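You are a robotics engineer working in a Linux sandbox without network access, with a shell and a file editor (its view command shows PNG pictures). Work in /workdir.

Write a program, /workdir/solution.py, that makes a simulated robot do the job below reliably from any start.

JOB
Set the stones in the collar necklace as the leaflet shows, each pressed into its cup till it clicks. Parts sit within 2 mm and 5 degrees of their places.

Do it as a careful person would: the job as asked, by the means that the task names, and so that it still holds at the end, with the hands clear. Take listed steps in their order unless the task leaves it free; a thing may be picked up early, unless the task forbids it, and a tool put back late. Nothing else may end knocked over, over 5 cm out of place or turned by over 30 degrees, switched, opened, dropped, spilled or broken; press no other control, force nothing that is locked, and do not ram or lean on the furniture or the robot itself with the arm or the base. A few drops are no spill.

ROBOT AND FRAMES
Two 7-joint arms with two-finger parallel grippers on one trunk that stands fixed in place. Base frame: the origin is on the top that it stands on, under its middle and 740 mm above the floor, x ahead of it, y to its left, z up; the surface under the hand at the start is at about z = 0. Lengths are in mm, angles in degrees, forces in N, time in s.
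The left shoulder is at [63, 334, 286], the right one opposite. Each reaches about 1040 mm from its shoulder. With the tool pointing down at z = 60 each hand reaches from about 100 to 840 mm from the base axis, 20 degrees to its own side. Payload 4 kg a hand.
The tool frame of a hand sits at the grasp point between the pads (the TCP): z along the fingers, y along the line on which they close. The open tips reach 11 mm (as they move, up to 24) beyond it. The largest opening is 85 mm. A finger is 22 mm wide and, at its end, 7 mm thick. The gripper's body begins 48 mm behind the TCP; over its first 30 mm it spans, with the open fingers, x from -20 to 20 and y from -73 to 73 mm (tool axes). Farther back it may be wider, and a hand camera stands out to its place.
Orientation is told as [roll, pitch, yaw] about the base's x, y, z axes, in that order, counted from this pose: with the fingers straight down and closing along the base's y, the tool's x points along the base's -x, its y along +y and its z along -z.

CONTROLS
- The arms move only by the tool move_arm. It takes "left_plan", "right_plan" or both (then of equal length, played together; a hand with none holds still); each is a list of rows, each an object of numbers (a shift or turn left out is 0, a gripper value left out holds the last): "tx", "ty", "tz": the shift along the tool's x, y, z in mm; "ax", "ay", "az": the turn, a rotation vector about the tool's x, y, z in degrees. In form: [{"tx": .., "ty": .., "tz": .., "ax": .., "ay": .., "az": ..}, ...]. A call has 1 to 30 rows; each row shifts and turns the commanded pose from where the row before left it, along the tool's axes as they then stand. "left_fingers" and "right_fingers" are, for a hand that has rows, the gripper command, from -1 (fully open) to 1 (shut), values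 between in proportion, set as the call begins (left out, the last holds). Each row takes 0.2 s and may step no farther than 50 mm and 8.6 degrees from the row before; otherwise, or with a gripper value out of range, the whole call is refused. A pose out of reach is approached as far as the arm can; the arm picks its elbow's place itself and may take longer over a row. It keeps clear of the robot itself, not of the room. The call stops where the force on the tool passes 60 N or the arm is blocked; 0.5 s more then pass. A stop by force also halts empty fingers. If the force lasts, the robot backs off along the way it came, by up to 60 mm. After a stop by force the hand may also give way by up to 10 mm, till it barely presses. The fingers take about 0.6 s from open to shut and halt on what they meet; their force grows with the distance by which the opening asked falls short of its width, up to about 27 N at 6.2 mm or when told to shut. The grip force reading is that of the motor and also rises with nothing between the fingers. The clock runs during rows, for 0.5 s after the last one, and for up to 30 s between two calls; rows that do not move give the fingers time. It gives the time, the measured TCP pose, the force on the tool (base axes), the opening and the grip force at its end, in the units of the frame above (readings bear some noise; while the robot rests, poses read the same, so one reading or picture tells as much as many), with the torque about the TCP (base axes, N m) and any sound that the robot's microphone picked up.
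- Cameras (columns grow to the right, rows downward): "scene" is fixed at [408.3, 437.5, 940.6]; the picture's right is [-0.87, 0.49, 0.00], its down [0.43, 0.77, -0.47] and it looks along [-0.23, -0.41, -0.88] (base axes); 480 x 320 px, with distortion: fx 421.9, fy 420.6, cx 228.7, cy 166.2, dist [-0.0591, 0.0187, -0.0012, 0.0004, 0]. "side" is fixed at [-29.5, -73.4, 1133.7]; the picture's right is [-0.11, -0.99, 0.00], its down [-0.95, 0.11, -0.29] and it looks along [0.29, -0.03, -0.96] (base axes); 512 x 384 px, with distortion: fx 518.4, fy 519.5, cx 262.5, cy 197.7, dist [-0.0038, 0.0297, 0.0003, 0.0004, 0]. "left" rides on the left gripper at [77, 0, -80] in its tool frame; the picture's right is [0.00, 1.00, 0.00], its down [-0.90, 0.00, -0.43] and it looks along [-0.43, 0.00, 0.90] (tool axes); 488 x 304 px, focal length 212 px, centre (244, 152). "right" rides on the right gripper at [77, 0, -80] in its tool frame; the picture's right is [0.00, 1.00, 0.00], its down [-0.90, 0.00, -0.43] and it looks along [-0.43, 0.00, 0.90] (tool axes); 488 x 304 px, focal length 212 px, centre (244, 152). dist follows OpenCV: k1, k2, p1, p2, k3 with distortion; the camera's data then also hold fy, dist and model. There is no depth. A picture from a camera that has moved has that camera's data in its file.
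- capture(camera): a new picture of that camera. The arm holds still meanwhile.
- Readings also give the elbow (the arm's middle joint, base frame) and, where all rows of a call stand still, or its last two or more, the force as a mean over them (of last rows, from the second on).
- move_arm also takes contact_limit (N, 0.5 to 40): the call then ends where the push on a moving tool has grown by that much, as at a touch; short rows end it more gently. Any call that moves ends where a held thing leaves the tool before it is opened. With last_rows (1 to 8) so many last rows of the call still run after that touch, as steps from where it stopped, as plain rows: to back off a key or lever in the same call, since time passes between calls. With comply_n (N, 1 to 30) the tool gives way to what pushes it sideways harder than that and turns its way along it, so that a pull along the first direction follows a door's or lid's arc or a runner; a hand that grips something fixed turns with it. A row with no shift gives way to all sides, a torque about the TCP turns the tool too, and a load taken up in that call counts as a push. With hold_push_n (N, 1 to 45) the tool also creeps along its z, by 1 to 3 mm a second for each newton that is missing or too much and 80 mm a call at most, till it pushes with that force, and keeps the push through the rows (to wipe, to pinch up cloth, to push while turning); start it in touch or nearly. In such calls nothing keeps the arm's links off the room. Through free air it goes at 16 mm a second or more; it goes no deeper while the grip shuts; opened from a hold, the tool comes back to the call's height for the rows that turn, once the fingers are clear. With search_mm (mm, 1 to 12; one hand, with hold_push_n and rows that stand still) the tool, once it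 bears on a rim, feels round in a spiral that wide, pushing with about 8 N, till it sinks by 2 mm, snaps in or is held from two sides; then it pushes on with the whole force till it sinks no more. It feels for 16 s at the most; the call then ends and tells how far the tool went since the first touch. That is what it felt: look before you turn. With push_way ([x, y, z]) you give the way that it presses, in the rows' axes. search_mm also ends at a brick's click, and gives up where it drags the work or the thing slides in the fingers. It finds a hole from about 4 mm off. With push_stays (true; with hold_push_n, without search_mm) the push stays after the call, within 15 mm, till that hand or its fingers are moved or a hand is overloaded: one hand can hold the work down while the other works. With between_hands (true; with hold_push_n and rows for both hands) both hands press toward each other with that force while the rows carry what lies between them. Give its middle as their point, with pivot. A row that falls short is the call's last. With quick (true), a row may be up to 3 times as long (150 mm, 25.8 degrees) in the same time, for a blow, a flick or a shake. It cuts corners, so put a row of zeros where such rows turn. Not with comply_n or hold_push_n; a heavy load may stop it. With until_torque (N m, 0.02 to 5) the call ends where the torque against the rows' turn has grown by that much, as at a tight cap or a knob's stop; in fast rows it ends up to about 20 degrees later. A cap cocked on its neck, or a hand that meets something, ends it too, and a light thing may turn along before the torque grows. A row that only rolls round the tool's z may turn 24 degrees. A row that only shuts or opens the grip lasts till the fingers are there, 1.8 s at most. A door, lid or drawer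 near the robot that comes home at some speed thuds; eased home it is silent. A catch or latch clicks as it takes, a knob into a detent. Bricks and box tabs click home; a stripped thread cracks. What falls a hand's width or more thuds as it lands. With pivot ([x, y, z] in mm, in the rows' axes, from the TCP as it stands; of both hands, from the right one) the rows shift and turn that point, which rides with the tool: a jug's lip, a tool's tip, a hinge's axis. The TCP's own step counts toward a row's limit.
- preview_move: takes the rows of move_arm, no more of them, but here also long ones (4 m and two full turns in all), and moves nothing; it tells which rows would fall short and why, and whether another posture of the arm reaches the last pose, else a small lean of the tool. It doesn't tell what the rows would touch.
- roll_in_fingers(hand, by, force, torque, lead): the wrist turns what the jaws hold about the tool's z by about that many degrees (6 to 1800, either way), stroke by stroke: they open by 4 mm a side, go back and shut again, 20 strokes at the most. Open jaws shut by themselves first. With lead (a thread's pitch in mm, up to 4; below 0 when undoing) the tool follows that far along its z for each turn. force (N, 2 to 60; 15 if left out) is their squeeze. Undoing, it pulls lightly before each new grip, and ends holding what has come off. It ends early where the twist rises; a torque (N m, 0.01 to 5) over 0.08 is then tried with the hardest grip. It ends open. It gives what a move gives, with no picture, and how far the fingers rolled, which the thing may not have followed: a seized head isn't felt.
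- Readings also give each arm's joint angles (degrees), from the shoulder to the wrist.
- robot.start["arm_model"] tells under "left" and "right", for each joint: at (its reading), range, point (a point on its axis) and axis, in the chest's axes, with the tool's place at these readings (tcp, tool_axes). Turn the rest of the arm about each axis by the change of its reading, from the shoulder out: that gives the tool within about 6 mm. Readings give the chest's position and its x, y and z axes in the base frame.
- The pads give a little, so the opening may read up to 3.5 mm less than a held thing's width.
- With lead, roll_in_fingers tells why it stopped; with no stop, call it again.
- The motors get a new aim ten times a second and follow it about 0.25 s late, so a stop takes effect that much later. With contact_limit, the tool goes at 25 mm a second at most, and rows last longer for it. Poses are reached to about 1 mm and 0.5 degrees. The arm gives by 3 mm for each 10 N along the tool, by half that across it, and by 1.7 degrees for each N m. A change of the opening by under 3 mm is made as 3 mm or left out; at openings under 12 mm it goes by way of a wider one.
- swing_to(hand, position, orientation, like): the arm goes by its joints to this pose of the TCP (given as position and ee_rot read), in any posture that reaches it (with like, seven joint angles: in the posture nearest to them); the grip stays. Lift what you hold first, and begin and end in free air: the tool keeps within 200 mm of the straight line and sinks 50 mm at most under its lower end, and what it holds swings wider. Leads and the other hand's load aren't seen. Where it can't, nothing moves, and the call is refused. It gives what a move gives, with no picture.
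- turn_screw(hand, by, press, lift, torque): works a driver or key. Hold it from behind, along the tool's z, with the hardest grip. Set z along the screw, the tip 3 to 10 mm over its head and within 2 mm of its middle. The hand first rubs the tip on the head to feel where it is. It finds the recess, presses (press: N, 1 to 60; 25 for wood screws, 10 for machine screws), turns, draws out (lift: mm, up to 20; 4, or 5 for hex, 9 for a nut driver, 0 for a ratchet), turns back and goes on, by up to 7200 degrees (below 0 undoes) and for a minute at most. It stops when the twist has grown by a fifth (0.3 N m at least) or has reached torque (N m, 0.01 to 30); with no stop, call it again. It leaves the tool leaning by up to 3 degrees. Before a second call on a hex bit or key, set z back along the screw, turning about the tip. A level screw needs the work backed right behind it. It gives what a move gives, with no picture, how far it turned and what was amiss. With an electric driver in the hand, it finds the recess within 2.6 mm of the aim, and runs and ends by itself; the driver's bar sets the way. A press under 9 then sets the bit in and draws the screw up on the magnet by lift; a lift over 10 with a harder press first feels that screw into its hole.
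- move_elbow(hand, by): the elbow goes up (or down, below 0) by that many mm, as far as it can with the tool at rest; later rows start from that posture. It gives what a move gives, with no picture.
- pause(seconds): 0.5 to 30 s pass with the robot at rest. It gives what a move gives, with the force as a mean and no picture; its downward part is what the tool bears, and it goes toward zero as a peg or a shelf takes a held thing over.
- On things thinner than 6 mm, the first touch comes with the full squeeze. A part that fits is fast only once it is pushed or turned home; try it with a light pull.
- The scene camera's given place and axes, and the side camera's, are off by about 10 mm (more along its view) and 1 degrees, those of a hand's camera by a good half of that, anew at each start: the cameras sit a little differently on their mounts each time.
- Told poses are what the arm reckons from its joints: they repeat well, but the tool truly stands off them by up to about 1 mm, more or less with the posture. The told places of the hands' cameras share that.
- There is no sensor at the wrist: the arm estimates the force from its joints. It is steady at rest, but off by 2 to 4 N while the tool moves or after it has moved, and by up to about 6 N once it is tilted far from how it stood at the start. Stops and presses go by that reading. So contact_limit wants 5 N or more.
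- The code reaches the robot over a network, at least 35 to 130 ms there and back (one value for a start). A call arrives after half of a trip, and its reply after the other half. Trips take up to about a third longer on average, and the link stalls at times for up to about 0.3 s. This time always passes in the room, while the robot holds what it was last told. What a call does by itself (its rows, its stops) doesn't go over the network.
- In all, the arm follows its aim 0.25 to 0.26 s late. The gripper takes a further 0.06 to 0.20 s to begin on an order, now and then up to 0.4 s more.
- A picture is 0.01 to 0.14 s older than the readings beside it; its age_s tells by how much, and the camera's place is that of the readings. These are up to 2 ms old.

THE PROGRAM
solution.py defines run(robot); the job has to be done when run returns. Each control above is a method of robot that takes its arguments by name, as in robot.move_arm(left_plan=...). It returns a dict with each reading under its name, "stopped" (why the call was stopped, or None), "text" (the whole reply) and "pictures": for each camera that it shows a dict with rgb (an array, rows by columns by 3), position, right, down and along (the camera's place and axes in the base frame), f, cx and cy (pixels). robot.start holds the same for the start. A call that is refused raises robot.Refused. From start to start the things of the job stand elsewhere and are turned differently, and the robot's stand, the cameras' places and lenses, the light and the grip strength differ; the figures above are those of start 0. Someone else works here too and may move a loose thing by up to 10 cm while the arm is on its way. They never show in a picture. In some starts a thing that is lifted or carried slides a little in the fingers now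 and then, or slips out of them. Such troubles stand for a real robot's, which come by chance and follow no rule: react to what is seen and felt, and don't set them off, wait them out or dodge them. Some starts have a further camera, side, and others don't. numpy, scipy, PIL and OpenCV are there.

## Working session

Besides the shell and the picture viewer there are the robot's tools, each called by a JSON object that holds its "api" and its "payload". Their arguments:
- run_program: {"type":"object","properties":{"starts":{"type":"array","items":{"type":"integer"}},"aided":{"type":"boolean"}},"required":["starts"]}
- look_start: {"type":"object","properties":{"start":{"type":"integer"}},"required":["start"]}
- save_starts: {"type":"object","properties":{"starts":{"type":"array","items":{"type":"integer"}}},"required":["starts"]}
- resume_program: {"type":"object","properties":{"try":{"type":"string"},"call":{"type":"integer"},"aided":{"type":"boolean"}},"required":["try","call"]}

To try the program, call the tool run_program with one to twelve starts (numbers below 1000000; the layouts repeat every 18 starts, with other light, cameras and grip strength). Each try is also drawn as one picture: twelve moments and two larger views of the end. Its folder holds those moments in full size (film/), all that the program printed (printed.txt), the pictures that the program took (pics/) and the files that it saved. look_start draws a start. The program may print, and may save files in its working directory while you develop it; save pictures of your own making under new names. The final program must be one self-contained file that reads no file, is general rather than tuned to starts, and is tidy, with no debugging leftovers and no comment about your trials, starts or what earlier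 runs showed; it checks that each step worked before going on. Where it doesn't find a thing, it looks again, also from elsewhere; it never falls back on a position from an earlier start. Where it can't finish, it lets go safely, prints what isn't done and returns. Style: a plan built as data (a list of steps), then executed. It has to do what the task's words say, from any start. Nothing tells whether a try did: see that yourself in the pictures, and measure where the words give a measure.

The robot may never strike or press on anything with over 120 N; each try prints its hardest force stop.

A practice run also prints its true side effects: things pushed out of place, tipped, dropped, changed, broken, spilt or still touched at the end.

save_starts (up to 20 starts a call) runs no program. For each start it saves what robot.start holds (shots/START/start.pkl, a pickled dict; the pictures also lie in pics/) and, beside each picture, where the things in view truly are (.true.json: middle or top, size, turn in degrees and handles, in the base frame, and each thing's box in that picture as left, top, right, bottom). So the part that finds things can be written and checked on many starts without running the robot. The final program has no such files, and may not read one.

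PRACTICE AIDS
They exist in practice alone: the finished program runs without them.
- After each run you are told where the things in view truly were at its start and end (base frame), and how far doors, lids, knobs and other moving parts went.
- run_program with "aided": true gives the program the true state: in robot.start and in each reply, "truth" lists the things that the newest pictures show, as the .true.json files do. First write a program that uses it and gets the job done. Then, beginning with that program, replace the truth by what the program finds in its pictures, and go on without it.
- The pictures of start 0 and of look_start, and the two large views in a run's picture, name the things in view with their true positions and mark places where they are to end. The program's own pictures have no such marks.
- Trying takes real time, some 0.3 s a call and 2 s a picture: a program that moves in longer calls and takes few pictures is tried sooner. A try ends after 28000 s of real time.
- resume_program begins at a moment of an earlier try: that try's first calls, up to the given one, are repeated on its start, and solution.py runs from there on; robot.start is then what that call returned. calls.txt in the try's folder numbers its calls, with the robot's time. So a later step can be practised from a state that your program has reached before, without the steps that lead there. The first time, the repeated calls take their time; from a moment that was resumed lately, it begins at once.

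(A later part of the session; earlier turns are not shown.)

```bash
cd /workdir; wc -l dev/parts/*.py dev/debug.py; cat dev/build.sh; cat dev/parts/a_head.py; cat dev/parts/b_hand.py
```

```text
  179 dev/parts/a_head.py
  273 dev/parts/b_hand.py
  134 dev/parts/c_necklace.py
  330 dev/parts/d_stones.py
  233 dev/parts/e_plan.py
  381 dev/parts/f_job.py
   46 dev/debug.py
 1576 total
#!/bin/bash
# build.sh [final | extra files]
cd /workdir
if [ "$1" = final ]; then cat dev/parts/[a-z]_*.py | grep -v '# DBG$' > solution.py
else cat dev/parts/[a-z]_*.py dev/debug.py "$@" > solution.py; fi
python -m py_compile solution.py && wc -l solution.py
"""Set the stones in the collar necklace, in the order of the leaflet.

Each hand calibrates its camera on the necklace.  The stones are then found, turned gem up where
they lie otherwise, carried to their cups, seated, and pressed with the shut fingertips till they
snap in.  Lengths are in mm, angles in degrees, forces in N.
"""
import functools
import itertools
from dataclasses import dataclass, field, replace

import cv2
import numpy as np
from scipy.ndimage import find_objects, median_filter
from scipy.optimize import least_squares
from scipy.spatial import ConvexHull
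from scipy.spatial.transform import Rotation

# ------------------------------------------------------------------------------------------------
# The plan and the parts
# ------------------------------------------------------------------------------------------------

# The leaflet's steps: (step, kind of stone, its cup's place along and across the necklace's axis,
# from the middle of the neck ring).
PLAN = [
    (2, "pearl", 69.3, 29.2), (2, "pearl", 69.3, -29.2),
    (2, "pearl", 28.8, 71.2), (2, "pearl", 28.8, -71.2),
    (3, "round", 75.0, 0.0), (3, "round", 53.1, 54.1), (3, "round", 53.1, -54.1),
    (4, "oval", 102.0, 20.4), (4, "oval", 102.0, -20.4),
    (4, "oval", 58.4, 87.6), (4, "oval", 58.4, -87.6),
    (5, "square", 86.8, 58.2), (5, "square", 86.8, -58.2),
    (6, "teardrop", 167.0, 0.0), (6, "hexagon", 131.0, 0.0),
]

TABLE_Z, MAT_Z, PAD_Z, RIM_Z = 0.0, 10.0, 22.0, 27.0
SEATED_Z, HOME_Z = 25.3, 24.0         # a stone's underside, loose in its cup and snapped in
MAT_BOX = (-79.5, 197.3, -348.3, 348.3)   # extents along and across the necklace's axis
PAD_BOX = (-73.0, 190.3, -109.5, 109.5)
RIM_WIDTH = 1.95                      # from a stone's outline to the outside of its cup
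STONE_HEIGHT, BAND_TOP, CHAMFER = 12.0, 6.6, 0.7

# The parts of the robot that stand on the table, as (x, y, radius, top).
COLUMNS = np.array([(0, 0, 48, 1000), (48, 0, 28, 125), (60, 330, 52, 1000), (60, -330, 52, 1000)], float)


def polygon(half_length, half_width, corners):
    angles = np.arange(corners) * 2 * np.pi / corners
    return np.column_stack([half_length * np.cos(angles), half_width * np.sin(angles)])


# The outlines of the stones as they sit in the necklace, counterclockwise.
OUTLINES = {
    "pearl": polygon(7, 7, 12),
    "round": polygon(9, 9, 12),
    "oval": polygon(11, 7.5, 12),
    "square": np.array([(9.2, 1.4), (1.4, 9.2), (-1.4, 9.2), (-9.2, 1.4),
                        (-9.2, -1.4), (-1.4, -9.2), (1.4, -9.2), (9.2, -1.4)]),
    "hexagon": polygon(10.5, 10.5, 6),
    "teardrop": np.array([(14, 0), (12.66, 5), (9, 8.66), (4, 10), (-1, 8.66), (-8.8, 4.2),
                          (-13.3, 0), (-8.8, -4.2), (-1, -8.66), (4, -10), (9, -8.66), (12.66, -5)]),
}
SYMMETRY = {"pearl": 30, "round": 30, "oval": 180, "square": 90, "hexagon": 60, "teardrop": 360}


class Trouble(Exception):
    """A step did not work; the caller looks again and tries anew."""


# ------------------------------------------------------------------------------------------------
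# Geometry
# ------------------------------------------------------------------------------------------------

UP = np.array([0.0, 0.0, 1.0])
FINGERS_DOWN = np.diag([-1.0, 1.0, -1.0])


def unit(vector):
    return vector / np.linalg.norm(vector, axis=-1, keepdims=True)


def turn(rotation_vector):
    return Rotation.from_rotvec(np.array(rotation_vector, float), degrees=True).as_matrix()


def turn_vector(matrix):
    return Rotation.from_matrix(matrix).as_rotvec(degrees=True)


def about_z(angle):
    cos, sin = np.cos(np.radians(angle)), np.sin(np.radians(angle))
    return np.array([[cos, -sin, 0], [sin, cos, 0], [0, 0, 1.0]])


def bearing(vector):
    return float(np.degrees(np.arctan2(vector[1], vector[0])))


def heading(angle):
    return about_z(angle)[:, 0]


def wrap(angle, period=360.0):
    return (angle + period / 2) % period - period / 2


def angle_between(a, b):
    return float(np.degrees(np.arctan2(np.linalg.norm(np.cross(a, b)), np.dot(a, b))))


@dataclass
class Pose:
    p: np.ndarray
    R: np.ndarray

    def __call__(self, points):
        return np.asarray(points, float) @ self.R.T + self.p

    def local(self, points):
        return (np.asarray(points, float) - self.p) @ self.R

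    def __matmul__(self, other):
        return Pose(self(other.p), self.R @ other.R)

    def inverse(self):
        return Pose(-self.p @ self.R, self.R.T)

    def shifted(self, shift):
        return Pose(self.p + shift, self.R)

    def at_height(self, z):
        return Pose(np.array([self.p[0], self.p[1], z]), self.R)

    @property
    def tilt(self):
        return angle_between(self.R[:, 2], UP)


def tool_pose(point, yaw, pitch=0.0):
    """The tool pointing down; a positive pitch lifts the camera's side, about the closing line."""
    return Pose(np.array(point, float), about_z(yaw) @ turn([0, pitch, 0]) @ FINGERS_DOWN)


def yaw_and_lean(rotation):
    """Split a tool orientation into a turn about the vertical and the lean that follows it."""
    whole = rotation @ FINGERS_DOWN
    yaw = float(np.degrees(np.arctan2(whole[1, 0] - whole[0, 1], whole[0, 0] + whole[1, 1])))
    return yaw, turn_vector(about_z(-yaw) @ whole)


def with_z(points, z):
    points = np.asarray(points, float)
    return np.concatenate([points, np.full(points.shape[:-1] + (1,), float(z))], axis=-1)


def edge_normals(outline):
    along = unit(np.roll(outline, -1, axis=0) - outline)
    return np.column_stack([along[:, 1], -along[:, 0]])


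def grown(outline, by):
    after = edge_normals(outline)
    before = np.roll(after, 1, axis=0)
    return outline + by * (before + after) / (1 + (before * after).sum(axis=1, keepdims=True))


def along_outline(outline, count):
    """Evenly spaced points of an outline, with their outward normals."""
    edges = np.roll(outline, -1, axis=0) - outline
    lengths = np.linalg.norm(edges, axis=1)
    starts = np.concatenate([[0], np.cumsum(lengths)])
    way = (np.arange(count) + 0.5) * starts[-1] / count
    edge = np.searchsorted(starts, way) - 1
    points = outline[edge] + edges[edge] * ((way - starts[edge]) / lengths[edge])[:, None]
    return points, edge_normals(outline)[edge]


def box_corners(xs, ys, zs):
    return np.array(list(itertools.product(xs, ys, zs)), float)


# ------------------------------------------------------------------------------------------------
# Hands and their cameras
# ------------------------------------------------------------------------------------------------

FULL_OPENING, PAD_HALF_WIDTH, PAD_THICKNESS = 85.0, 11.0, 7.0
CAMERA_IN_TOOL = np.array([77.0, 0.0, -80.0])
UPPER_ARM, FOREARM, WRIST_TO_TCP = 421.0, 314.5, 310.0
PARK_RADIUS, PARK_Z = 295.0, 300.0
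GIVE = 0.3      # how far the arm yields to a push along the tool, in mm per N


def tip_reach(opening):
    """How far the fingertips stand beyond the TCP; the fingers swing on links of 57 mm."""
    return 24.4 - 57 + float(np.sqrt(57 ** 2 - (opening / 2 - 5.5) ** 2))


def finger_solids(opening):
    """The corners of the convex pieces of both fingers, in the tool frame."""
    tip, inner = tip_reach(opening), opening / 2
    pieces = [
        box_corners((-11, 11), (inner, inner + PAD_THICKNESS), (tip - 38, tip)),
        box_corners((-8, 8), (inner + 6, inner + 15), (tip - 45, tip - 6)),
        np.vstack([box_corners((-15, 15), (inner + 1, inner + 24), (tip - 38, tip - 48)),
                   box_corners((-21, 21), (4, 50 + 0.32 * opening), (-52,))]),
    ]
    palm = box_corners((-32, 32), (-42, 42), (-52, -70))
    return [piece * [1, side, 1] for piece in pieces for side in (1, -1)] + [palm]


def sample(image, pixels):
    """Bilinear values of an image at (column, row) places."""
    flat = np.ascontiguousarray(pixels.reshape(-1, pixels.shape[-2], 2), np.float32)
    values = cv2.remap(image, flat, None, cv2.INTER_LINEAR, borderMode=cv2.BORDER_CONSTANT)
    return values.reshape(pixels.shape[:-1] + image.shape[2:])


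def fill_hull(image, pixels, value):
    hull = cv2.convexHull(np.round(np.clip(pixels, -4000, 4000) * 16).astype(np.int32))
    cv2.fillConvexPoly(image, hull, value, shift=4)


class View:
    """A picture of a hand's camera, with the tool's pose and opening at that time."""

    def __init__(self, hand, picture):
        self.hand, self.rgb = hand, picture["rgb"]
        self.focal = picture["f"]
        self.middle = np.array([picture["cx"], picture["cy"]]) - 0.5
        axes = np.column_stack([picture["right"], picture["down"], picture["along"]])
        self.told = Pose(np.array(picture["position"], float), turn(turn_vector(axes)))
        self.told_tool, self.opening = hand.told, hand.opening
        self.refresh()

    def refresh(self):
        """Apply the hand's present calibration, and mark what the fingers leave in sight."""
        self.camera = self.camera_with(self.hand.mount).shifted(-self.hand.bias)
        self.tool = self.told_tool.shifted(-self.hand.bias)
        hidden = np.zeros(self.rgb.shape[:2], np.uint8)
        for solid in finger_solids(self.opening):
            fill_hull(hidden, self.pixels(self.tool(solid)), 1)
        self.free = 1.0 - cv2.dilate(hidden, np.ones((3, 3), np.uint8)).astype(np.float32)

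    def camera_with(self, mount):
        return self.told @ Pose(mount[:3], turn(mount[3:]))

    def pixels(self, points, camera=None):
        local = (camera or self.camera).local(points)
        return local[..., :2] / np.maximum(local[..., 2:], 1.0) * self.focal + self.middle

    def rays(self, pixels):
        return with_z((np.asarray(pixels, float) - self.middle) / self.focal, 1) @ self.camera.R.T

    def on_level(self, pixels, z):
        rays = self.rays(pixels)
        return self.camera.p + rays * (z - self.camera.p[2]) / np.minimum(rays[..., 2:], -1e-3)

    def covers(self, point, radius=8.0):
        """Whether the picture shows a place and its surroundings well."""
        around = np.vstack([point + with_z(polygon(radius, radius, 8), 0), point])
        to_camera = self.camera.p - point
        return bool(np.linalg.norm(to_camera) < 380 and angle_between(to_camera, UP) < 52
                    and sample(self.free, self.pixels(around)).min() > 0.5)


class Hand:
    """One arm with its gripper and camera.  Poses are in the frame in which the board was measured."""

    def __init__(self, robot, side):
        self.robot, self.side = robot, side
        self.outward = 1 if side == "left" else -1
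        model = robot.start["arm_model"][side]
        chest = np.array(robot.start["chest position"], float)
        self.shoulder = chest + [model["point"][0][0], model["point"][0][1], model["point"][1][2]]
        self.roll_sign = np.sign(model["axis"][6][2])
        self.mount = np.zeros(6)    # the camera's shift and turn from where it is told to be
        self.bias = np.zeros(3)     # told position less true position
        self.white = np.ones(3)     # the colour that this camera gives to the grey mat
        self.calibrated = self.parked = False
        self.sounds = []
        self.read(robot.start)
        self.aim = self.told        # the commanded pose, a mean over so many readings
        self.readings = 2

    def read(self, reply):
        angles = reply[self.side + "_ee_rot"]
        self.told = Pose(np.array(reply[self.side + "_position"], float),
                         Rotation.from_euler("xyz", angles, degrees=True).as_matrix() @ FINGERS_DOWN)
        self.force = np.array(reply[self.side + "_wrist_force"], float)
        self.opening = reply[self.side + "_finger_gap"]
        self.joints = reply[self.side + "_joint angles"]
        if reply.get("heard"):
            self.sounds.append(str(reply["heard"]))

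    def has_heard(self, word):
        return any(word in sound for sound in self.sounds)

    @property
    def pose(self):
        return self.told.shifted(-self.bias)

    @property
    def goal(self):
        """The commanded pose, from which the next rows start."""
        return self.aim.shifted(-self.bias)

    def look(self):
        return View(self, self.robot.capture(camera=self.side)["pictures"][self.side])

    def rows(self, poses, step=45.0, angle=8.0):
        """The rows that lead through these poses, each with the commanded pose at its end."""
        rows, at = [], self.aim
        for pose in poses:
            shift = pose.p + self.bias - at.p
            spin = turn_vector(at.R.T @ pose.R)
            if np.linalg.norm(spin) < 0.02:
                spin = np.zeros(3)
            count = int(np.ceil(max(np.linalg.norm(shift) / step, np.linalg.norm(spin) / angle, 1)))
            for _ in range(count):
                values = np.concatenate([shift @ at.R, spin]) / count
                at = Pose(at.p + shift / count, at.R @ turn(spin / count))
                rows.append((dict(zip(("tx", "ty", "tz", "ax", "ay", "az"), values.tolist())), at))
        return rows

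    def send(self, rows, **options):
        reply = self.robot.move_arm(**{self.side + "_plan": rows}, **options)
        self.read(reply)
        short = [text for key, text in reply.items() if "out of reach" in key]
        touched = "as much as was asked" in (reply["stopped"] or "")
        if short or (reply["stopped"] and not touched and "search_mm" not in options):
            self.aim, self.readings = self.told, 1
            raise Trouble(reply["stopped"] or f"the {self.side} arm fell short at {short[0]}")
        return touched

    def move(self, *poses, step=45.0, opening=None, contact=None):
        """Go through the poses.  With a contact limit, tell whether the tool touched something."""
        rows = self.rows(poses, step)
        options = {} if contact is None else {"contact_limit": contact}
        if opening is not None:
            options[self.side + "_fingers"] = float(1 - 2 * opening / FULL_OPENING)
        for first in range(0, len(rows), 30):
            part, before = rows[first:first + 30], self.aim
            touched = self.send([row for row, _ in part], **options)
            self.aim = part[-1][1]
            if touched:
                way = unit(self.aim.p - before.p)
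                self.aim, self.readings = self.aim.shifted(way * ((self.told.p - self.aim.p) @ way)), 2
                return True
        LOG.append(('err', self.side, (self.told.p - self.aim.p).round(2), np.round(turn_vector(self.told.R @ self.aim.R.T), 2), len(rows), self.readings))  # DBG
        if contact is None and (len(rows) > 1 or self.readings == 0):
            self.readings = min(self.readings + 1, 6)
            self.aim = self.aim.shifted((self.told.p - self.aim.p) / self.readings)
        return False

    def grip(self, opening):
        self.move(self.goal, opening=opening)

    def lower_to(self, z, contact=6.0):
        return self.move(self.goal.at_height(z), step=2.0, contact=contact)

    def bear_down(self, force, **options):
        self.send([{"tz": 0}] * 3, hold_push_n=force, push_way=(-UP @ self.aim.R).tolist(), **options)

    def press(self, force):
        """Push straight down with a force, and lift the tool clear again."""
        self.bear_down(force)
        depth = self.pose.p[2]
        self.aim, self.readings = Pose(self.told.p - GIVE * force * UP, self.aim.R), 0
        self.move(self.goal.at_height(depth + 8), step=12)
        return depth

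    def feel_in(self, reach):
        """Feel round for a hollow under what the fingers hold, and sink into it."""
        self.bear_down(9, search_mm=reach)
        self.aim, self.readings = self.told, 1

    def polar(self, pose):
        """Radius and bearing from the shoulder, height, yaw against that bearing, and lean."""
        offset = pose.p - self.shoulder
        yaw, lean = yaw_and_lean(pose.R)
        return np.array([np.hypot(*offset[:2]), bearing(offset), pose.p[2],
                         (yaw - bearing(offset)) % 360, *lean])

    def from_polar(self, values):
        radius, direction, z, twist = values[:4]
        point = with_z((self.shoulder + radius * heading(direction))[:2], z)
        return Pose(point, about_z(direction + twist) @ turn(values[4:]) @ FINGERS_DOWN)

    def route(self, *poses, start=None):
        """A way round the shoulder through the poses that keeps the last joint off its ends."""
        at = self.polar(start or self.goal)
        by_joint = 180 + self.roll_sign * self.joints[6]
        if np.allclose(at, self.polar(self.goal)) and np.linalg.norm(at[4:]) < 15:
            at[3] = by_joint + wrap(at[3] - by_joint)
        way = []
        for pose in poses:
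            to = self.polar(pose)
            change = to - at
            arc = np.radians(abs(change[1])) * max(at[0], to[0])
            angle = np.hypot(change[1] + change[3], np.linalg.norm(change[4:]))
            count = int(np.ceil(max(np.hypot(arc, np.hypot(change[0], change[2])) / 42, angle / 7.5, 1)))
            way += [self.from_polar(at + change * i / count) for i in range(1, count + 1)]
            at = to
        return way

    def can_follow(self, way):
        """Ask the robot whether the arm gets along this way."""
        keep = np.unique(np.linspace(0, len(way) - 1, min(len(way), 30)).round().astype(int))
        rows = self.rows([way[i] for i in keep], step=1000.0, angle=180.0)
        reply = self.robot.preview_move(**{self.side + "_plan": [row for row, _ in rows]})
        say('   preview', [text for key, text in reply.items() if "fall short" in key]) if any("fall short" in key for key in reply) else 0  # DBG
        return not any("fall short" in key for key in reply)

    def strain(self, pose):
        """How awkward a pose is with the elbow up: 0 is easy, from 1 on it is out of reach."""
        to_wrist = pose.p - WRIST_TO_TCP * pose.R[:, 2] - self.shoulder
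        span = np.linalg.norm(to_wrist)
        if not 250 < span < 725:
            return 2.0
        pitch_axis = unit(np.cross(UP, to_wrist))
        drop = np.arccos((span ** 2 + FOREARM ** 2 - UPPER_ARM ** 2) / (2 * span * FOREARM))
        forearm = turn(pitch_axis * np.degrees(drop)) @ to_wrist / span
        bend_axis = unit(np.cross(forearm, pose.R[:, 2]))
        bend = angle_between(forearm, pose.R[:, 2])
        swivel = angle_between(bend_axis, pitch_axis)
        roll = angle_between(bend_axis, -pose.R[:, 1])
        return max(0.0, (290 - span) / 40, (span - 680) / 45, (25 - bend) / 18, (bend - 95) / 17,
                   (swivel - 80) / 40, (roll - 120) / 35)

    def beside_shoulder(self, direction):
        twist = 90 if self.polar(self.goal)[3] < 180 else 270
        return self.from_polar(np.array([PARK_RADIUS, self.outward * direction, PARK_Z, twist, 0, 0, 0]))

    def swing(self, pose):
        """Go to a pose by the joints, ending with the elbow up and the wrist unflipped."""
        _, direction, _, twist = self.polar(pose)[:4]
        like = [-direction, 25, 0, 100, 0, 55, self.roll_sign * (twist - 180)]
        angles = Rotation.from_matrix(pose.R @ FINGERS_DOWN).as_euler("xyz", degrees=True)
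        self.read(self.robot.swing_to(hand=self.side, position=(pose.p + self.bias).tolist(),
                                      orientation=angles.tolist(), like=[float(angle) for angle in like]))
        self.aim, self.readings = self.told, 1

    def park(self):
        """Fold the arm away to the rear, where the other arm has room beside its base."""
        if not self.parked:
            self.move(*self.route(self.beside_shoulder(0), self.beside_shoulder(140)), opening=0)
            self.parked = True

    def unpark(self):
        if self.parked:
            self.parked = False
            self.move(*self.route(self.beside_shoulder(0)))
```

```bash
cd /workdir; cat dev/parts/c_necklace.py; cat dev/debug.py
```

```text
# ------------------------------------------------------------------------------------------------
# Seeing the necklace
# ------------------------------------------------------------------------------------------------

CUP_OUTLINES = {kind: grown(outline, RIM_WIDTH) for kind, outline in OUTLINES.items()}


@dataclass(eq=False)
class Cup:
    step: int
    kind: str
    place: np.ndarray       # in the board's frame, at the height of the rim
    filled: bool = False


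def board_pose(x, y, yaw):
    """The board's frame: under the middle of the neck ring, x toward the pendant."""
    return Pose(np.array([x, y, 0.0]), about_z(yaw))


def outside_box(points, box):
    """How far points of the board's frame lie outside a rectangle; below 0 inside it."""
    return np.maximum(np.maximum(box[0] - points[..., 0], points[..., 0] - box[1]),
                      np.maximum(box[2] - points[..., 1], points[..., 1] - box[3]))


def floor_under(board, points):
    local = board.local(points)
    return np.select([outside_box(local, PAD_BOX) < 0, outside_box(local, MAT_BOX) < 0], [PAD_Z, MAT_Z], TABLE_Z)


def height_under(board, points):
    """The height of what a stone would lie on, the necklace's cups included."""
    heights, local = floor_under(board, points), board.local(points)[..., None, :2]
    for _, kind, u, v in PLAN:
        beyond = ((local - OUTLINES[kind] - (u, v)) * edge_normals(OUTLINES[kind])).sum(axis=-1).max(axis=-1)
        heights = np.select([beyond < 0.6, beyond < RIM_WIDTH], [SEATED_Z, RIM_Z], heights)
    return heights


def mat_colour(views, board):
    grid = level_grid(np.arange(-60, 180, 6), np.r_[-330:-130:6, 130:330:6], MAT_Z)
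    seen = [(view, view.pixels(board(grid))) for view in views]
    colour = np.median(np.vstack([sample(view.rgb, pixels)[sample(view.free, pixels) > 0.99]
                                  for view, pixels in seen]), axis=0)
    return colour / colour[1]


def brightness(view):
    return cv2.GaussianBlur(view.rgb.astype(np.float32) @ np.float32([0.7, 0.3, 0]), (0, 0), 0.5)


def level_grid(xs, ys, z):
    return with_z(np.stack(np.meshgrid(xs, ys, indexing="ij"), axis=-1), z)


def match_necklace(view, cups, around, reach, yaws, scales=(1.0,)):
    """Slide the pattern of the cups over the rectified picture; the best match and its score."""
    cell, corner = 2.0, np.array([10.0, -100.0])
    pattern = np.zeros((86 * 4, 101 * 4), np.uint8)
    for cup in cups:
        fill_hull(pattern, ((CUP_OUTLINES[cup.kind] + cup.place[:2] - corner) / cell * 4 + 1.5)[:, ::-1], 255)
    pattern = cv2.resize(pattern, (101, 86), interpolation=cv2.INTER_AREA).astype(np.float32)
    pattern = cv2.GaussianBlur(pattern, (0, 0), 0.8)
    image = np.sqrt(brightness(view))
    image = np.where(view.free > 0.5, image, np.percentile(image, 10)).astype(np.float32)
    centre = corner + np.array(pattern.shape) * cell / 2
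    xs, ys = (np.arange(-reach, size * cell + reach, cell) for size in pattern.shape)
    best = (-1.0, None, 1.0)
    for yaw, scale in itertools.product(yaws, scales):
        frame = Pose(with_z(around[:2], 0), about_z(yaw))
        grid = level_grid((xs + corner[0] - centre[0]) * scale, (ys + corner[1] - centre[1]) * scale, RIM_Z)
        flat = cv2.GaussianBlur(sample(image, view.pixels(frame(grid))), (0, 0), 0.6)
        _, score, _, (column, row) = cv2.minMaxLoc(cv2.matchTemplate(flat, pattern, cv2.TM_CCOEFF_NORMED))
        if score > best[0]:
            origin = frame(with_z((np.array([xs[row], ys[column]]) - centre) * scale, 0))
            best = (score, board_pose(origin[0], origin[1], yaw), scale)
    return best


def measure_cup(view, image, board, kind, place, reach=2.0):
    """Fit a cup's bright rim near its expected place; the cup's middle, or None."""
    points, normals = along_outline(CUP_OUTLINES[kind], 48)
    design = np.column_stack([normals, np.ones(len(normals))])
    fit = np.zeros(3)       # shift along and across, and swelling by glare
    for span in (reach, 1.3, 1.0):
        offsets = np.arange(-span - 0.4, span + 0.41, 0.1)
        line = (points + place[:2] + fit[:2])[:, None] + normals[:, None] * (offsets + fit[2])[:, None]
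        pixels = view.pixels(board(with_z(line, RIM_Z)))
        profile = sample(image, pixels)
        fall = profile[:, :-8] - profile[:, 8:]
        peak = fall.argmax(axis=1)
        seen = (sample(view.free, pixels).min(axis=1) > 0.5) & (fall.max(axis=1) > 4)
        seen &= (peak > 0) & (peak < fall.shape[1] - 1)
        if seen.mean() < 0.6:
            return None
        found, weights = offsets[4:-4][peak], seen.astype(float)
        for _ in range(8):
            change = np.linalg.lstsq(design * weights[:, None], found * weights, rcond=None)[0]
            misses = found - design @ change
            weights = seen / np.sqrt(1 + (misses / 0.25) ** 2)
        fit += change
    if (seen & (abs(misses) < 0.5)).mean() < 0.62 or abs(fit[2]) > 0.8:
        return None
    return board(place + [fit[0], fit[1], 0])


def sight_cups(view, board, cups, scale=1.0, reach=2.0):
    """The empty cups that a picture shows, as pairs of cup and pixel."""
    image, sightings = brightness(view), []
    for cup in cups:
        middle = measure_cup(view, image, board, cup.kind, cup.place * [scale, scale, 1], reach)
        if middle is not None:
            sightings.append((cup, view.pixels(middle)))
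    return sightings


def adjust(sighted, board):
    """The camera's mount and the board's pose that best explain the cups in several pictures."""
    def misses(values):
        pose, parts = board_pose(*values[6:9]), [values[:6] / [6, 6, 10, 1, 1, 1]]
        for (view, sightings), error in zip(sighted, values[9:].reshape(-1, 6)):
            camera = view.camera_with(values[:6]).shifted(-view.hand.bias) @ Pose(error[:3], turn(error[3:]))
            pixels = view.pixels(pose([cup.place for cup, _ in sightings]), camera)
            parts += [(pixels - [pixel for _, pixel in sightings]).ravel() / 0.15,
                      error / [0.25, 0.25, 0.25, 0.04, 0.04, 0.04]]
        return np.concatenate(parts)

    start = np.concatenate([sighted[0][0].hand.mount, board.p[:2], [bearing(board.R[:, 0])],
                            np.zeros(6 * len(sighted))])
    result = least_squares(misses, start, loss="soft_l1", f_scale=2.0, max_nfev=40)
    return result.x[:6], board_pose(*result.x[6:9]), float(np.median(abs(result.fun)))




import pickle, time
LOG=[]; LAST=[None]; TRUTH=[[]]; NCALL=[0]; VIEWS=[]; T0=time.time()
def fmt(x):
    if isinstance(x,np.ndarray): return '['+' '.join(f'{v:.1f}' if abs(v)>=10 else f'{v:.2f}' for v in x.ravel())+']'
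    if isinstance(x,(float,np.floating)): return f'{x:.2f}'
    if isinstance(x,(tuple,list)): return '('+' '.join(fmt(v) for v in x)+')'
    return str(x)
DBGF=[None]; TIMES={}
def say(*a):
    if DBGF[0] is None: DBGF[0]=open('dbg.txt','w') if 'data' not in __import__('sys').modules else __import__('sys').stdout
    _print(f'#{NCALL[0]}',*[fmt(x) for x in a],flush=True,file=DBGF[0])
import builtins; _print=builtins.print
if 'data' not in __import__('sys').modules:
    def print(*a):
        say('PRINT',*a)
        if 'trying again' not in str(a[0]): _print(*a)
def truth_near(p):
    T=[t for t in TRUTH[0] if 'stone' in t['name']]
    if not T: return ''
    t=min(T,key=lambda t:np.linalg.norm(t['centre']-p)); return f"T:{t['name'][:4]} {t['centre']} y{t['yaw']} t{t['tilt']}"
def truth_in_hand(view):
    T=[t for t in TRUTH[0] if 'stone' in t['name']]
    if not T: return ''
    t=min(T,key=lambda t:np.linalg.norm(t['centre']-view.tool([0,0,20]))); return view.tool.local(t['centre']),t['tilt']
class Logged:
    def __init__(s,r): s.r=r; s.start=r.start; s.Refused=r.Refused
    def __getattr__(s,n):
        def f(**k):
            t=time.time(); rep=getattr(s.r,n)(**k); NCALL[0]+=1; LAST[0]=rep; TIMES.setdefault(n+'_search'*('search_mm' in k),[]).append(time.time()-t)
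            if rep.get('truth') is not None and n=='capture': TRUTH[0]=rep['truth']
            if rep.get('heard') and 'snap' not in str(rep['heard']): say('   HEARD',rep['heard'])
            return rep
        return f
_look=Hand.look
def look(h):
    rep=h.robot.capture(camera=h.side); v=View(h,rep['pictures'][h.side])
    pic=dict(rep['pictures'][h.side]); pic['rgb']=cv2.imencode('.png',pic['rgb'])[1]
    VIEWS.append(dict(tag=NCALL[0],side=h.side,pic=pic,told=(h.told.p,h.told.R),opening=h.opening,truth=rep.get('truth'),joints=h.joints))
    return v
Hand.look=look
def dump(job):
    say('real time',time.time()-T0,'cpu',time.process_time(),[(k,len(v),round(sum(v))) for k,v in TIMES.items()])
    pickle.dump(dict(log=VIEWS,err=LOG,hands={h.side:(h.mount,h.bias,job.board.p,job.board.R,h.white) for h in job.hands if job.board is not None}),open('log.pkl','wb'))
def EXPERIMENT(job,put): return put
```

```bash
cd /workdir; cat dev/parts/d_stones.py
```

```text
# ------------------------------------------------------------------------------------------------
# Seeing the stones
# ------------------------------------------------------------------------------------------------

# Rings of a stone's crown as (scale of the outline, height above the underside).
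CUT_CROWN = [(0.94, 7.9), (0.81, 10.0), (0.5, STONE_HEIGHT)]
DOMED_CROWN = [(0.94, 8.0), (0.93, 9.6), (0.82, 11.0), (0.58, 11.8), (0.3, STONE_HEIGHT)]
MIDDLE = np.array([0.0, 0.0, 5.2])      # a stone's centre of mass

# Weights of red, green and blue that make a gem stand out from mat, wood and gold, and its hue.
GEM_COLOURS = {
    "teardrop": ((0.9, -1.32, 0.42), 9), "round": ((0.9, -1.32, 0.42), 28),
    "square": ((0.9, -1.32, 0.42), 58), "hexagon": ((-0.7, 0.4, 0.3), 125),
    "oval": ((-0.9, 1.32, -0.42), 183),
}
DIRECTIONS = polygon(1, 1, 36)


class Shape:
    """A kind of stone as a convex body: origin in its underside, z toward the gem."""

    def __init__(self, kind):
        outline = OUTLINES[kind]
        crown = DOMED_CROWN if kind == "pearl" else CUT_CROWN
        rings = [with_z(grown(outline, -CHAMFER), 0), with_z(outline, CHAMFER), with_z(outline, BAND_TOP)]
        rings += [with_z(outline * scale, z) for scale, z in crown]
        self.corners = np.vstack(rings)
        self.radius = np.linalg.norm(self.corners - MIDDLE, axis=1).max()
        index = np.arange(len(self.corners)).reshape(len(rings), -1)
        after = np.roll(index, -1, axis=1)
        faces = [(index[0, ::-1], "gold"), (index[-1], "gem")]
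        for ring in (0, 1, *range(3, len(rings) - 1)):
            quads = np.column_stack([index[ring], after[ring], after[ring + 1], index[ring + 1]])
            faces += [(quad, "gold" if ring < 2 else "gem") for quad in quads]
        loops = [self.corners[face] for face, _ in faces]
        areas = np.array([np.cross(loop, np.roll(loop, -1, axis=0)).sum(axis=0) / 2 for loop in loops])
        self.normals, self.areas = unit(areas), np.linalg.norm(areas, axis=1)
        self.gold = np.array([part == "gold" for _, part in faces])
        self.touches = np.zeros((len(faces), len(self.corners)), np.float32)
        self.rests = {}     # the orientations in which it can lie on a level surface
        for row, (face, _), loop, normal in zip(self.touches, faces, loops, self.normals):
            row[face] = 1
            inward = np.cross(normal, unit(np.roll(loop, -1, axis=0) - loop))
            if ((MIDDLE - loop) * inward).sum(axis=1).min() > -0.3:
                tilt = angle_between(normal, -UP)
                rest = turn([0, tilt, 0]) @ about_z(-bearing(normal))
                self.rests[round(tilt), round(bearing(normal)) % SYMMETRY[kind]] = rest


SHAPES = {kind: Shape(kind) for kind in OUTLINES}


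@dataclass(eq=False)
class Stone:
    kind: str               # None while only its gold has been seen
    middle: np.ndarray
    pose: Pose = None       # known once it has been measured from close by
    views: list = field(default_factory=list)
    failures: int = 0


def balanced(view):
    return cv2.GaussianBlur((view.rgb / view.hand.white).astype(np.float32), (0, 0), 0.6)


def chroma(colours):
    logs = np.log(np.maximum(colours, 0) + 4)
    return logs[..., 0] - logs[..., 1], logs[..., 2] - logs[..., 1]


def gem_signal(colours, kind):
    if kind != "pearl":
        return colours @ np.float32(GEM_COLOURS[kind][0]) * ~is_gold(colours)
    red, blue = chroma(colours)
    pale = np.clip((blue + 0.22) / 0.09, 0, 1) * np.clip((0.25 - np.maximum(abs(red), blue)) / 0.1, 0, 1)
    return colours[..., 1] * pale


def is_gold(colours):
    red, blue = chroma(colours)
    return (blue < np.clip(-0.22 - 2.5 * red, -0.5, -0.22)) & (red > -0.1) & (red < -0.6 * blue)


def disc(size):
    return cv2.getStructuringElement(cv2.MORPH_ELLIPSE, (size, size))


def blobs(mask):
    count, labels = cv2.connectedComponents(mask.astype(np.uint8), connectivity=4)
    for label, box in enumerate(find_objects(labels), 1):
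        rows, columns = np.nonzero(labels[box] == label)
        yield rows + box[0].start, columns + box[1].start


def in_reach(board, point):
    """Whether a loose stone can lie there: on the table before the leaflet, off the robot's feet."""
    return (-40 < point[0] < board.p[0] - MAT_BOX[0] + 5 and -560 < point[1] < 400
            and all(np.linalg.norm(point[:2] - COLUMNS[:, :2], axis=1) > COLUMNS[:, 2]))


def on_floor(view, board, pixel, height):
    """The middle of a stone of which this pixel shows a point at that height."""
    for level in (PAD_Z, MAT_Z, TABLE_Z):
        point = view.on_level(pixel, level + height)
        if floor_under(board, point + with_z(polygon(3, 3, 8), 0)).max() >= level:
            return with_z(point[:2], level + 6)


def mat_brightness(view, board, colours):
    """How bright the mat would look in each place of the picture, shadows included."""
    rows, columns = np.mgrid[0:colours.shape[0]:4, 0:colours.shape[1]:4]
    floor = floor_under(board, view.on_level(np.dstack([columns, rows]), MAT_Z))
    light = colours[::4, ::4, 1] / np.select([floor == PAD_Z, floor == MAT_Z], [0.51, 1.0], 1.68)
    free = view.free[::4, ::4] > 0.5
    light = median_filter(np.where(free, light, np.median(light[free])), 15)
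    return cv2.resize(light, colours.shape[1::-1])


def spot_stones(view, board):
    """All that looks like a stone in a picture; of gold on the pad the cups can't be told apart."""
    colours = balanced(view)
    red, blue = chroma(colours)
    white = gem_signal(colours, "pearl") > 1.5 * mat_brightness(view, board, colours)
    coloured = (np.hypot(red, blue) > 0.3) & (blue > -0.17 - 0.05 * red) & (colours.max(axis=2) > 25)
    masks = [("gem", coloured, 25), ("pearl", white, 35), (None, is_gold(colours), 35)]
    stones, sights = [], []
    for look, mask, least in masks:
        for rows, columns in blobs(mask & (view.free > 0.5)):
            if len(rows) < 12:
                continue
            pixels = np.column_stack([columns, rows]).astype(float)
            middle = on_floor(view, board, pixels.mean(axis=0), 8)
            distance = np.linalg.norm(middle - view.camera.p)
            rays = unit(view.rays(pixels))
            area = ((rays @ view.camera.R[:, 2]) ** 3).sum() * (distance / view.focal) ** 2
            spread = abs(np.linalg.eigvalsh(np.cov(rays.T * distance))) ** 0.5
            glare = look == "pearl" and np.percentile(view.rgb[rows, columns, 0], 30) > 215
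            if (not (least < area < 520 and spread[1] > 1.3 and spread[2] < 9 and view.covers(middle))
                    or not in_reach(board, middle) or (middle[2] > PAD_Z and (look is None or glare))
                    or any(np.linalg.norm(other - unit(rays.mean(axis=0))) * distance < 13 for other in sights)):
                continue
            kind = look
            if look == "gem":
                strong = np.argsort(np.hypot(red, blue)[rows, columns])[len(rows) // 2:]
                hue = bearing([np.median(part[rows, columns][strong]) for part in (red, blue)])
                kind = min(GEM_COLOURS, key=lambda name: abs(wrap(GEM_COLOURS[name][1] - hue)))
            stones.append(Stone(kind, middle))
            sights.append(unit(rays.mean(axis=0)))
    return stones


class Sighting:
    """The outlines of a stone's gem, of its gold and of the whole, across the line of sight.

    An outline is kept as its extent in each of the DIRECTIONS, in mm at the stone's distance.
    """
    CELL, HALF = 0.25, 24.0

    def __init__(self, view, middle, kind, with_gold=True, reach=18.0):
        sight = unit(middle - view.camera.p)
        right = unit(np.cross(view.camera.R[:, 1], sight))
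        self.eye = Pose(view.camera.p, np.column_stack([right, np.cross(sight, right), sight]))
        self.distance = np.linalg.norm(middle - view.camera.p)
        steps = np.arange(-self.HALF, self.HALF, self.CELL)
        grid = level_grid(steps, steps, self.distance)
        pixels = view.pixels(self.eye(grid))
        colours = sample(balanced(view), pixels)
        offset = np.linalg.norm(grid[..., :2], axis=-1)
        free = (sample(view.free, pixels) > 0.5) & (offset < reach)
        gem = np.zeros_like(free)
        if kind is not None:
            signal = gem_signal(colours, kind) * free
            strong = np.percentile(signal[offset < 8], 80)
            if strong > (60 if kind == "pearl" else 12):
                gem = self.nearest(signal > strong * {"pearl": 0.6, "hexagon": 0.2}.get(kind, 0.4), offset)
        gold = is_gold(colours) & free & with_gold
        whole = self.nearest(cv2.morphologyEx((gem | gold).astype(np.uint8), cv2.MORPH_CLOSE, disc(13)), offset)
        gem, gold = gem & whole, gold & whole & ~gem
        self.area = whole.sum() * self.CELL ** 2
        self.gold_share = gold.sum() / max(gold.sum() + gem.sum(), 1) if with_gold else None
        share = self.gold_share or 0.0
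        parts = {part: mask for part, mask, large in (("gem", gem, share < 0.75), ("gold", gold, share > 0.3),
                                                      ("whole", whole, share > 0.3)) if large}
        clear = cv2.erode(free.astype(np.uint8), disc(5))
        self.outlines = {}
        for part, mask in parts.items():
            if mask.sum() * self.CELL ** 2 > 20:
                extents = grid[mask][:, :2] @ DIRECTIONS.T
                weights = clear[mask][extents.argmax(axis=0)].astype(float)
                if kind == "pearl" and part == "gem":     # its lower side mirrors the floor's colour
                    weights *= np.where(DIRECTIONS @ (UP @ self.eye.R)[:2] < -0.22, 0.2, 1.0)
                self.outlines[part] = (extents.max(axis=0), weights)
        if self.outlines:
            self.middle = self.eye(grid[whole].mean(axis=0))
        self.debug = colours, gem, gold  # DBG

    @staticmethod
    def nearest(mask, offset):
        """The blob that has most of itself near the middle, without thin strands."""
        mask = cv2.morphologyEx(mask.astype(np.uint8), cv2.MORPH_OPEN, disc(7))
        count, labels = cv2.connectedComponents(mask)
        if count < 2:
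            return mask > 0
        return labels == 1 + np.bincount(labels.ravel(), np.exp(-(offset.ravel() / 8) ** 2))[1:].argmax()

    def at_height(self, z):
        sight = self.middle - self.eye.p
        return self.eye.p + sight * (z - self.eye.p[2]) / sight[2]

    def misses(self, shape, rotations, places, slack=0.0):
        """By how much the stone in each of these poses misses what was seen, a slack shift apart."""
        corners = self.eye.local(shape.corners @ rotations.transpose(0, 2, 1) + places[:, None])
        extents = (corners[..., :2] / corners[..., 2:] * self.distance) @ DIRECTIONS.T
        to_eye = np.einsum("hij,hi->hj", rotations, unit(self.eye.p - places - rotations @ MIDDLE))
        facing = np.maximum(to_eye @ shape.normals.T, 0)
        result = []
        for part, (seen, weights) in self.outlines.items():
            faces = {"whole": True, "gem": ~shape.gold, "gold": shape.gold}[part]
            shown = (facing * faces) @ shape.touches > 0
            result.append(seen - np.where(shown[..., None], extents, -10.0).max(axis=1))
        weights = np.concatenate([weights for _, weights in self.outlines.values()])
        result = np.hstack(result) * weights
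        if slack:
            shifts = np.tile(DIRECTIONS, (len(self.outlines), 1)) * weights[:, None]
            result -= np.clip(result @ np.linalg.pinv(shifts).T, -slack, slack) @ shifts.T
        result = result.reshape(len(places), len(self.outlines), -1)
        weights = weights.reshape(len(self.outlines), -1)
        swelling = np.clip(result.sum(axis=2) / (weights.sum(axis=1) + 2), -0.7, 0.7)     # by blur
        result = (result - swelling[..., None] * weights).reshape(len(places), -1)
        if self.gold_share is None:
            return result
        share = (facing * shape.gold) @ shape.areas / (facing @ shape.areas) - self.gold_share
        return np.hstack([result, np.tile(10 * (share - np.clip(share, -0.1, 0.25))[:, None], 6)])


def misfit(misses):
    """A mean of the misses that a few bad places don't spoil."""
    return np.mean(np.sqrt(misses ** 2 + 0.01) - 0.1, axis=-1)


def refine(sightings, shape, pose_of, count, prior=0.0):
    """Vary pose_of(values) from zeros till it matches the sightings; the pose and its misfit."""
    def misses(values):
        poses = [pose_of(row) for row in np.atleast_2d(values)]
        rotations, places = np.array([pose.R for pose in poses]), np.array([pose.p for pose in poses])
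        return np.hstack([sighting.misses(shape, rotations, places, slack=1.5 * (sighting is not sightings[-1]))
                          for sighting in sightings])

    values, nudges = np.zeros(count), np.vstack([np.zeros(count), np.eye(count), -np.eye(count)]) * 0.25
    stiffness = np.broadcast_to(prior, count) ** 2
    for _ in range(12):
        tried = misses(values + nudges)
        slopes = (tried[1:count + 1] - tried[count + 1:]) / 0.5
        weighted = slopes / np.sqrt(1 + (tried[0] / 0.2) ** 2)
        step = np.linalg.solve(weighted @ slopes.T + np.diag(stiffness + 0.05),
                               weighted @ tried[0] + stiffness * values)
        values -= np.clip(step, -2, 2)
        if abs(step).max() < 0.02:
            break
    return pose_of(values), float(misfit(misses(values))[0])


def standing_on(shape, rotation, middle, level):
    lowest = (shape.corners @ rotation[2]).min()
    return Pose(with_z((middle - rotation @ MIDDLE)[:2], level - lowest), rotation)


def fit_stone(sightings, kind, board, leaning=False):
    """The pose in which a stone of this kind best matches the sightings, and its misfit."""
    shape, latest = SHAPES[kind], sightings[-1]
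    rests = list(shape.rests.values())
    if leaning:
        rests = [turn([0, tilt, 0]) @ about_z(spin) for tilt in (25, 50, 75, 110, 150)
                 for spin in range(0, SYMMETRY[kind], 30)]
    rotations = np.array([about_z(yaw) @ rest for rest in rests for yaw in range(0, 360, 15)])
    places = latest.middle - rotations @ MIDDLE
    rough = sum(misfit(sighting.misses(shape, rotations, places, slack=np.inf)) for sighting in sightings)
    rough = rough.reshape(len(rests), -1)
    chosen = [rotations[rest * rough.shape[1] + rough[rest].argmin()] for rest in rough.min(axis=1).argsort()[:3]]
    near = latest.middle + level_grid(np.arange(-13, 14), np.arange(-13, 14), 0).reshape(-1, 3)
    results = []
    for rotation, level in itertools.product(chosen, set(height_under(board, near))):
        start = latest.at_height(level + 6)

        def pose_of(values):
            spin = turn(np.r_[values[3:], 0] * 5) @ about_z(values[2] * 5) if leaning else about_z(values[2] * 5)
            return standing_on(shape, spin @ rotation, start + [*values[:2], 0], level)

        pose, cost = refine(sightings, shape, pose_of, 5 if leaning else 3)
        corners = pose(shape.corners * [0.8, 0.8, 1])
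        sunk = (height_under(board, corners) - corners[:, 2]).max() > (4 if level < SEATED_Z else 1)
        base = pose(MIDDLE) + with_z(polygon(2, 2, 4), 0) if level < RIM_Z else corners
        borne = height_under(board, base).max() >= level
        unusual = abs(wrap(pose.tilt, 90)) > 1 or level == RIM_Z
        results.append((cost + 0.2 * (sunk or not borne) + 0.06 * unusual, pose))
    cost, pose = min(results, key=lambda result: result[0])
    return pose, cost


def measure_stone(views, middle, kinds, board):
    """Which of these kinds the stone near middle is, how it lies, and the misfit; or None."""
    results = []
    for kind in kinds:
        sightings = [Sighting(view, middle, kind, with_gold=middle[2] < PAD_Z) for view in views]
        if all(sighting.outlines for sighting in sightings):
            pose, cost = fit_stone(sightings, kind, board)
            around = floor_under(board, pose(MIDDLE) + with_z(polygon(16, 16, 8), 0))
            if cost > 0.3 and len(views) > 1 and (np.ptp(around) > 0 or around[0] == PAD_Z):
                leaning, leaning_cost = fit_stone(sightings, kind, board, leaning=True)
                if leaning_cost < 0.7 * cost:
                    pose, cost = leaning, leaning_cost
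            results.append((kind, pose, cost))
    return min(results, key=lambda result: result[2], default=None)


def measure_held(view, kind, held):
    """Where the stone sits in the tool's frame, given about where; with the misfit, or None."""
    sighting = Sighting(view, view.tool(held(MIDDLE)), kind, with_gold=False, reach=SHAPES[kind].radius + 4)
    if not sighting.outlines:
        return None
    start = view.tool @ held

    def pose_of(values):
        shift = values[0] * unit(view.tool.R[:, 0] * [1, 1, 0])
        return Pose(start.p + shift, about_z(5 * values[1] * (SYMMETRY[kind] > 30)) @ start.R)

    pose, cost = refine([sighting], SHAPES[kind], pose_of, 2)
    return view.tool.inverse() @ pose, cost
```

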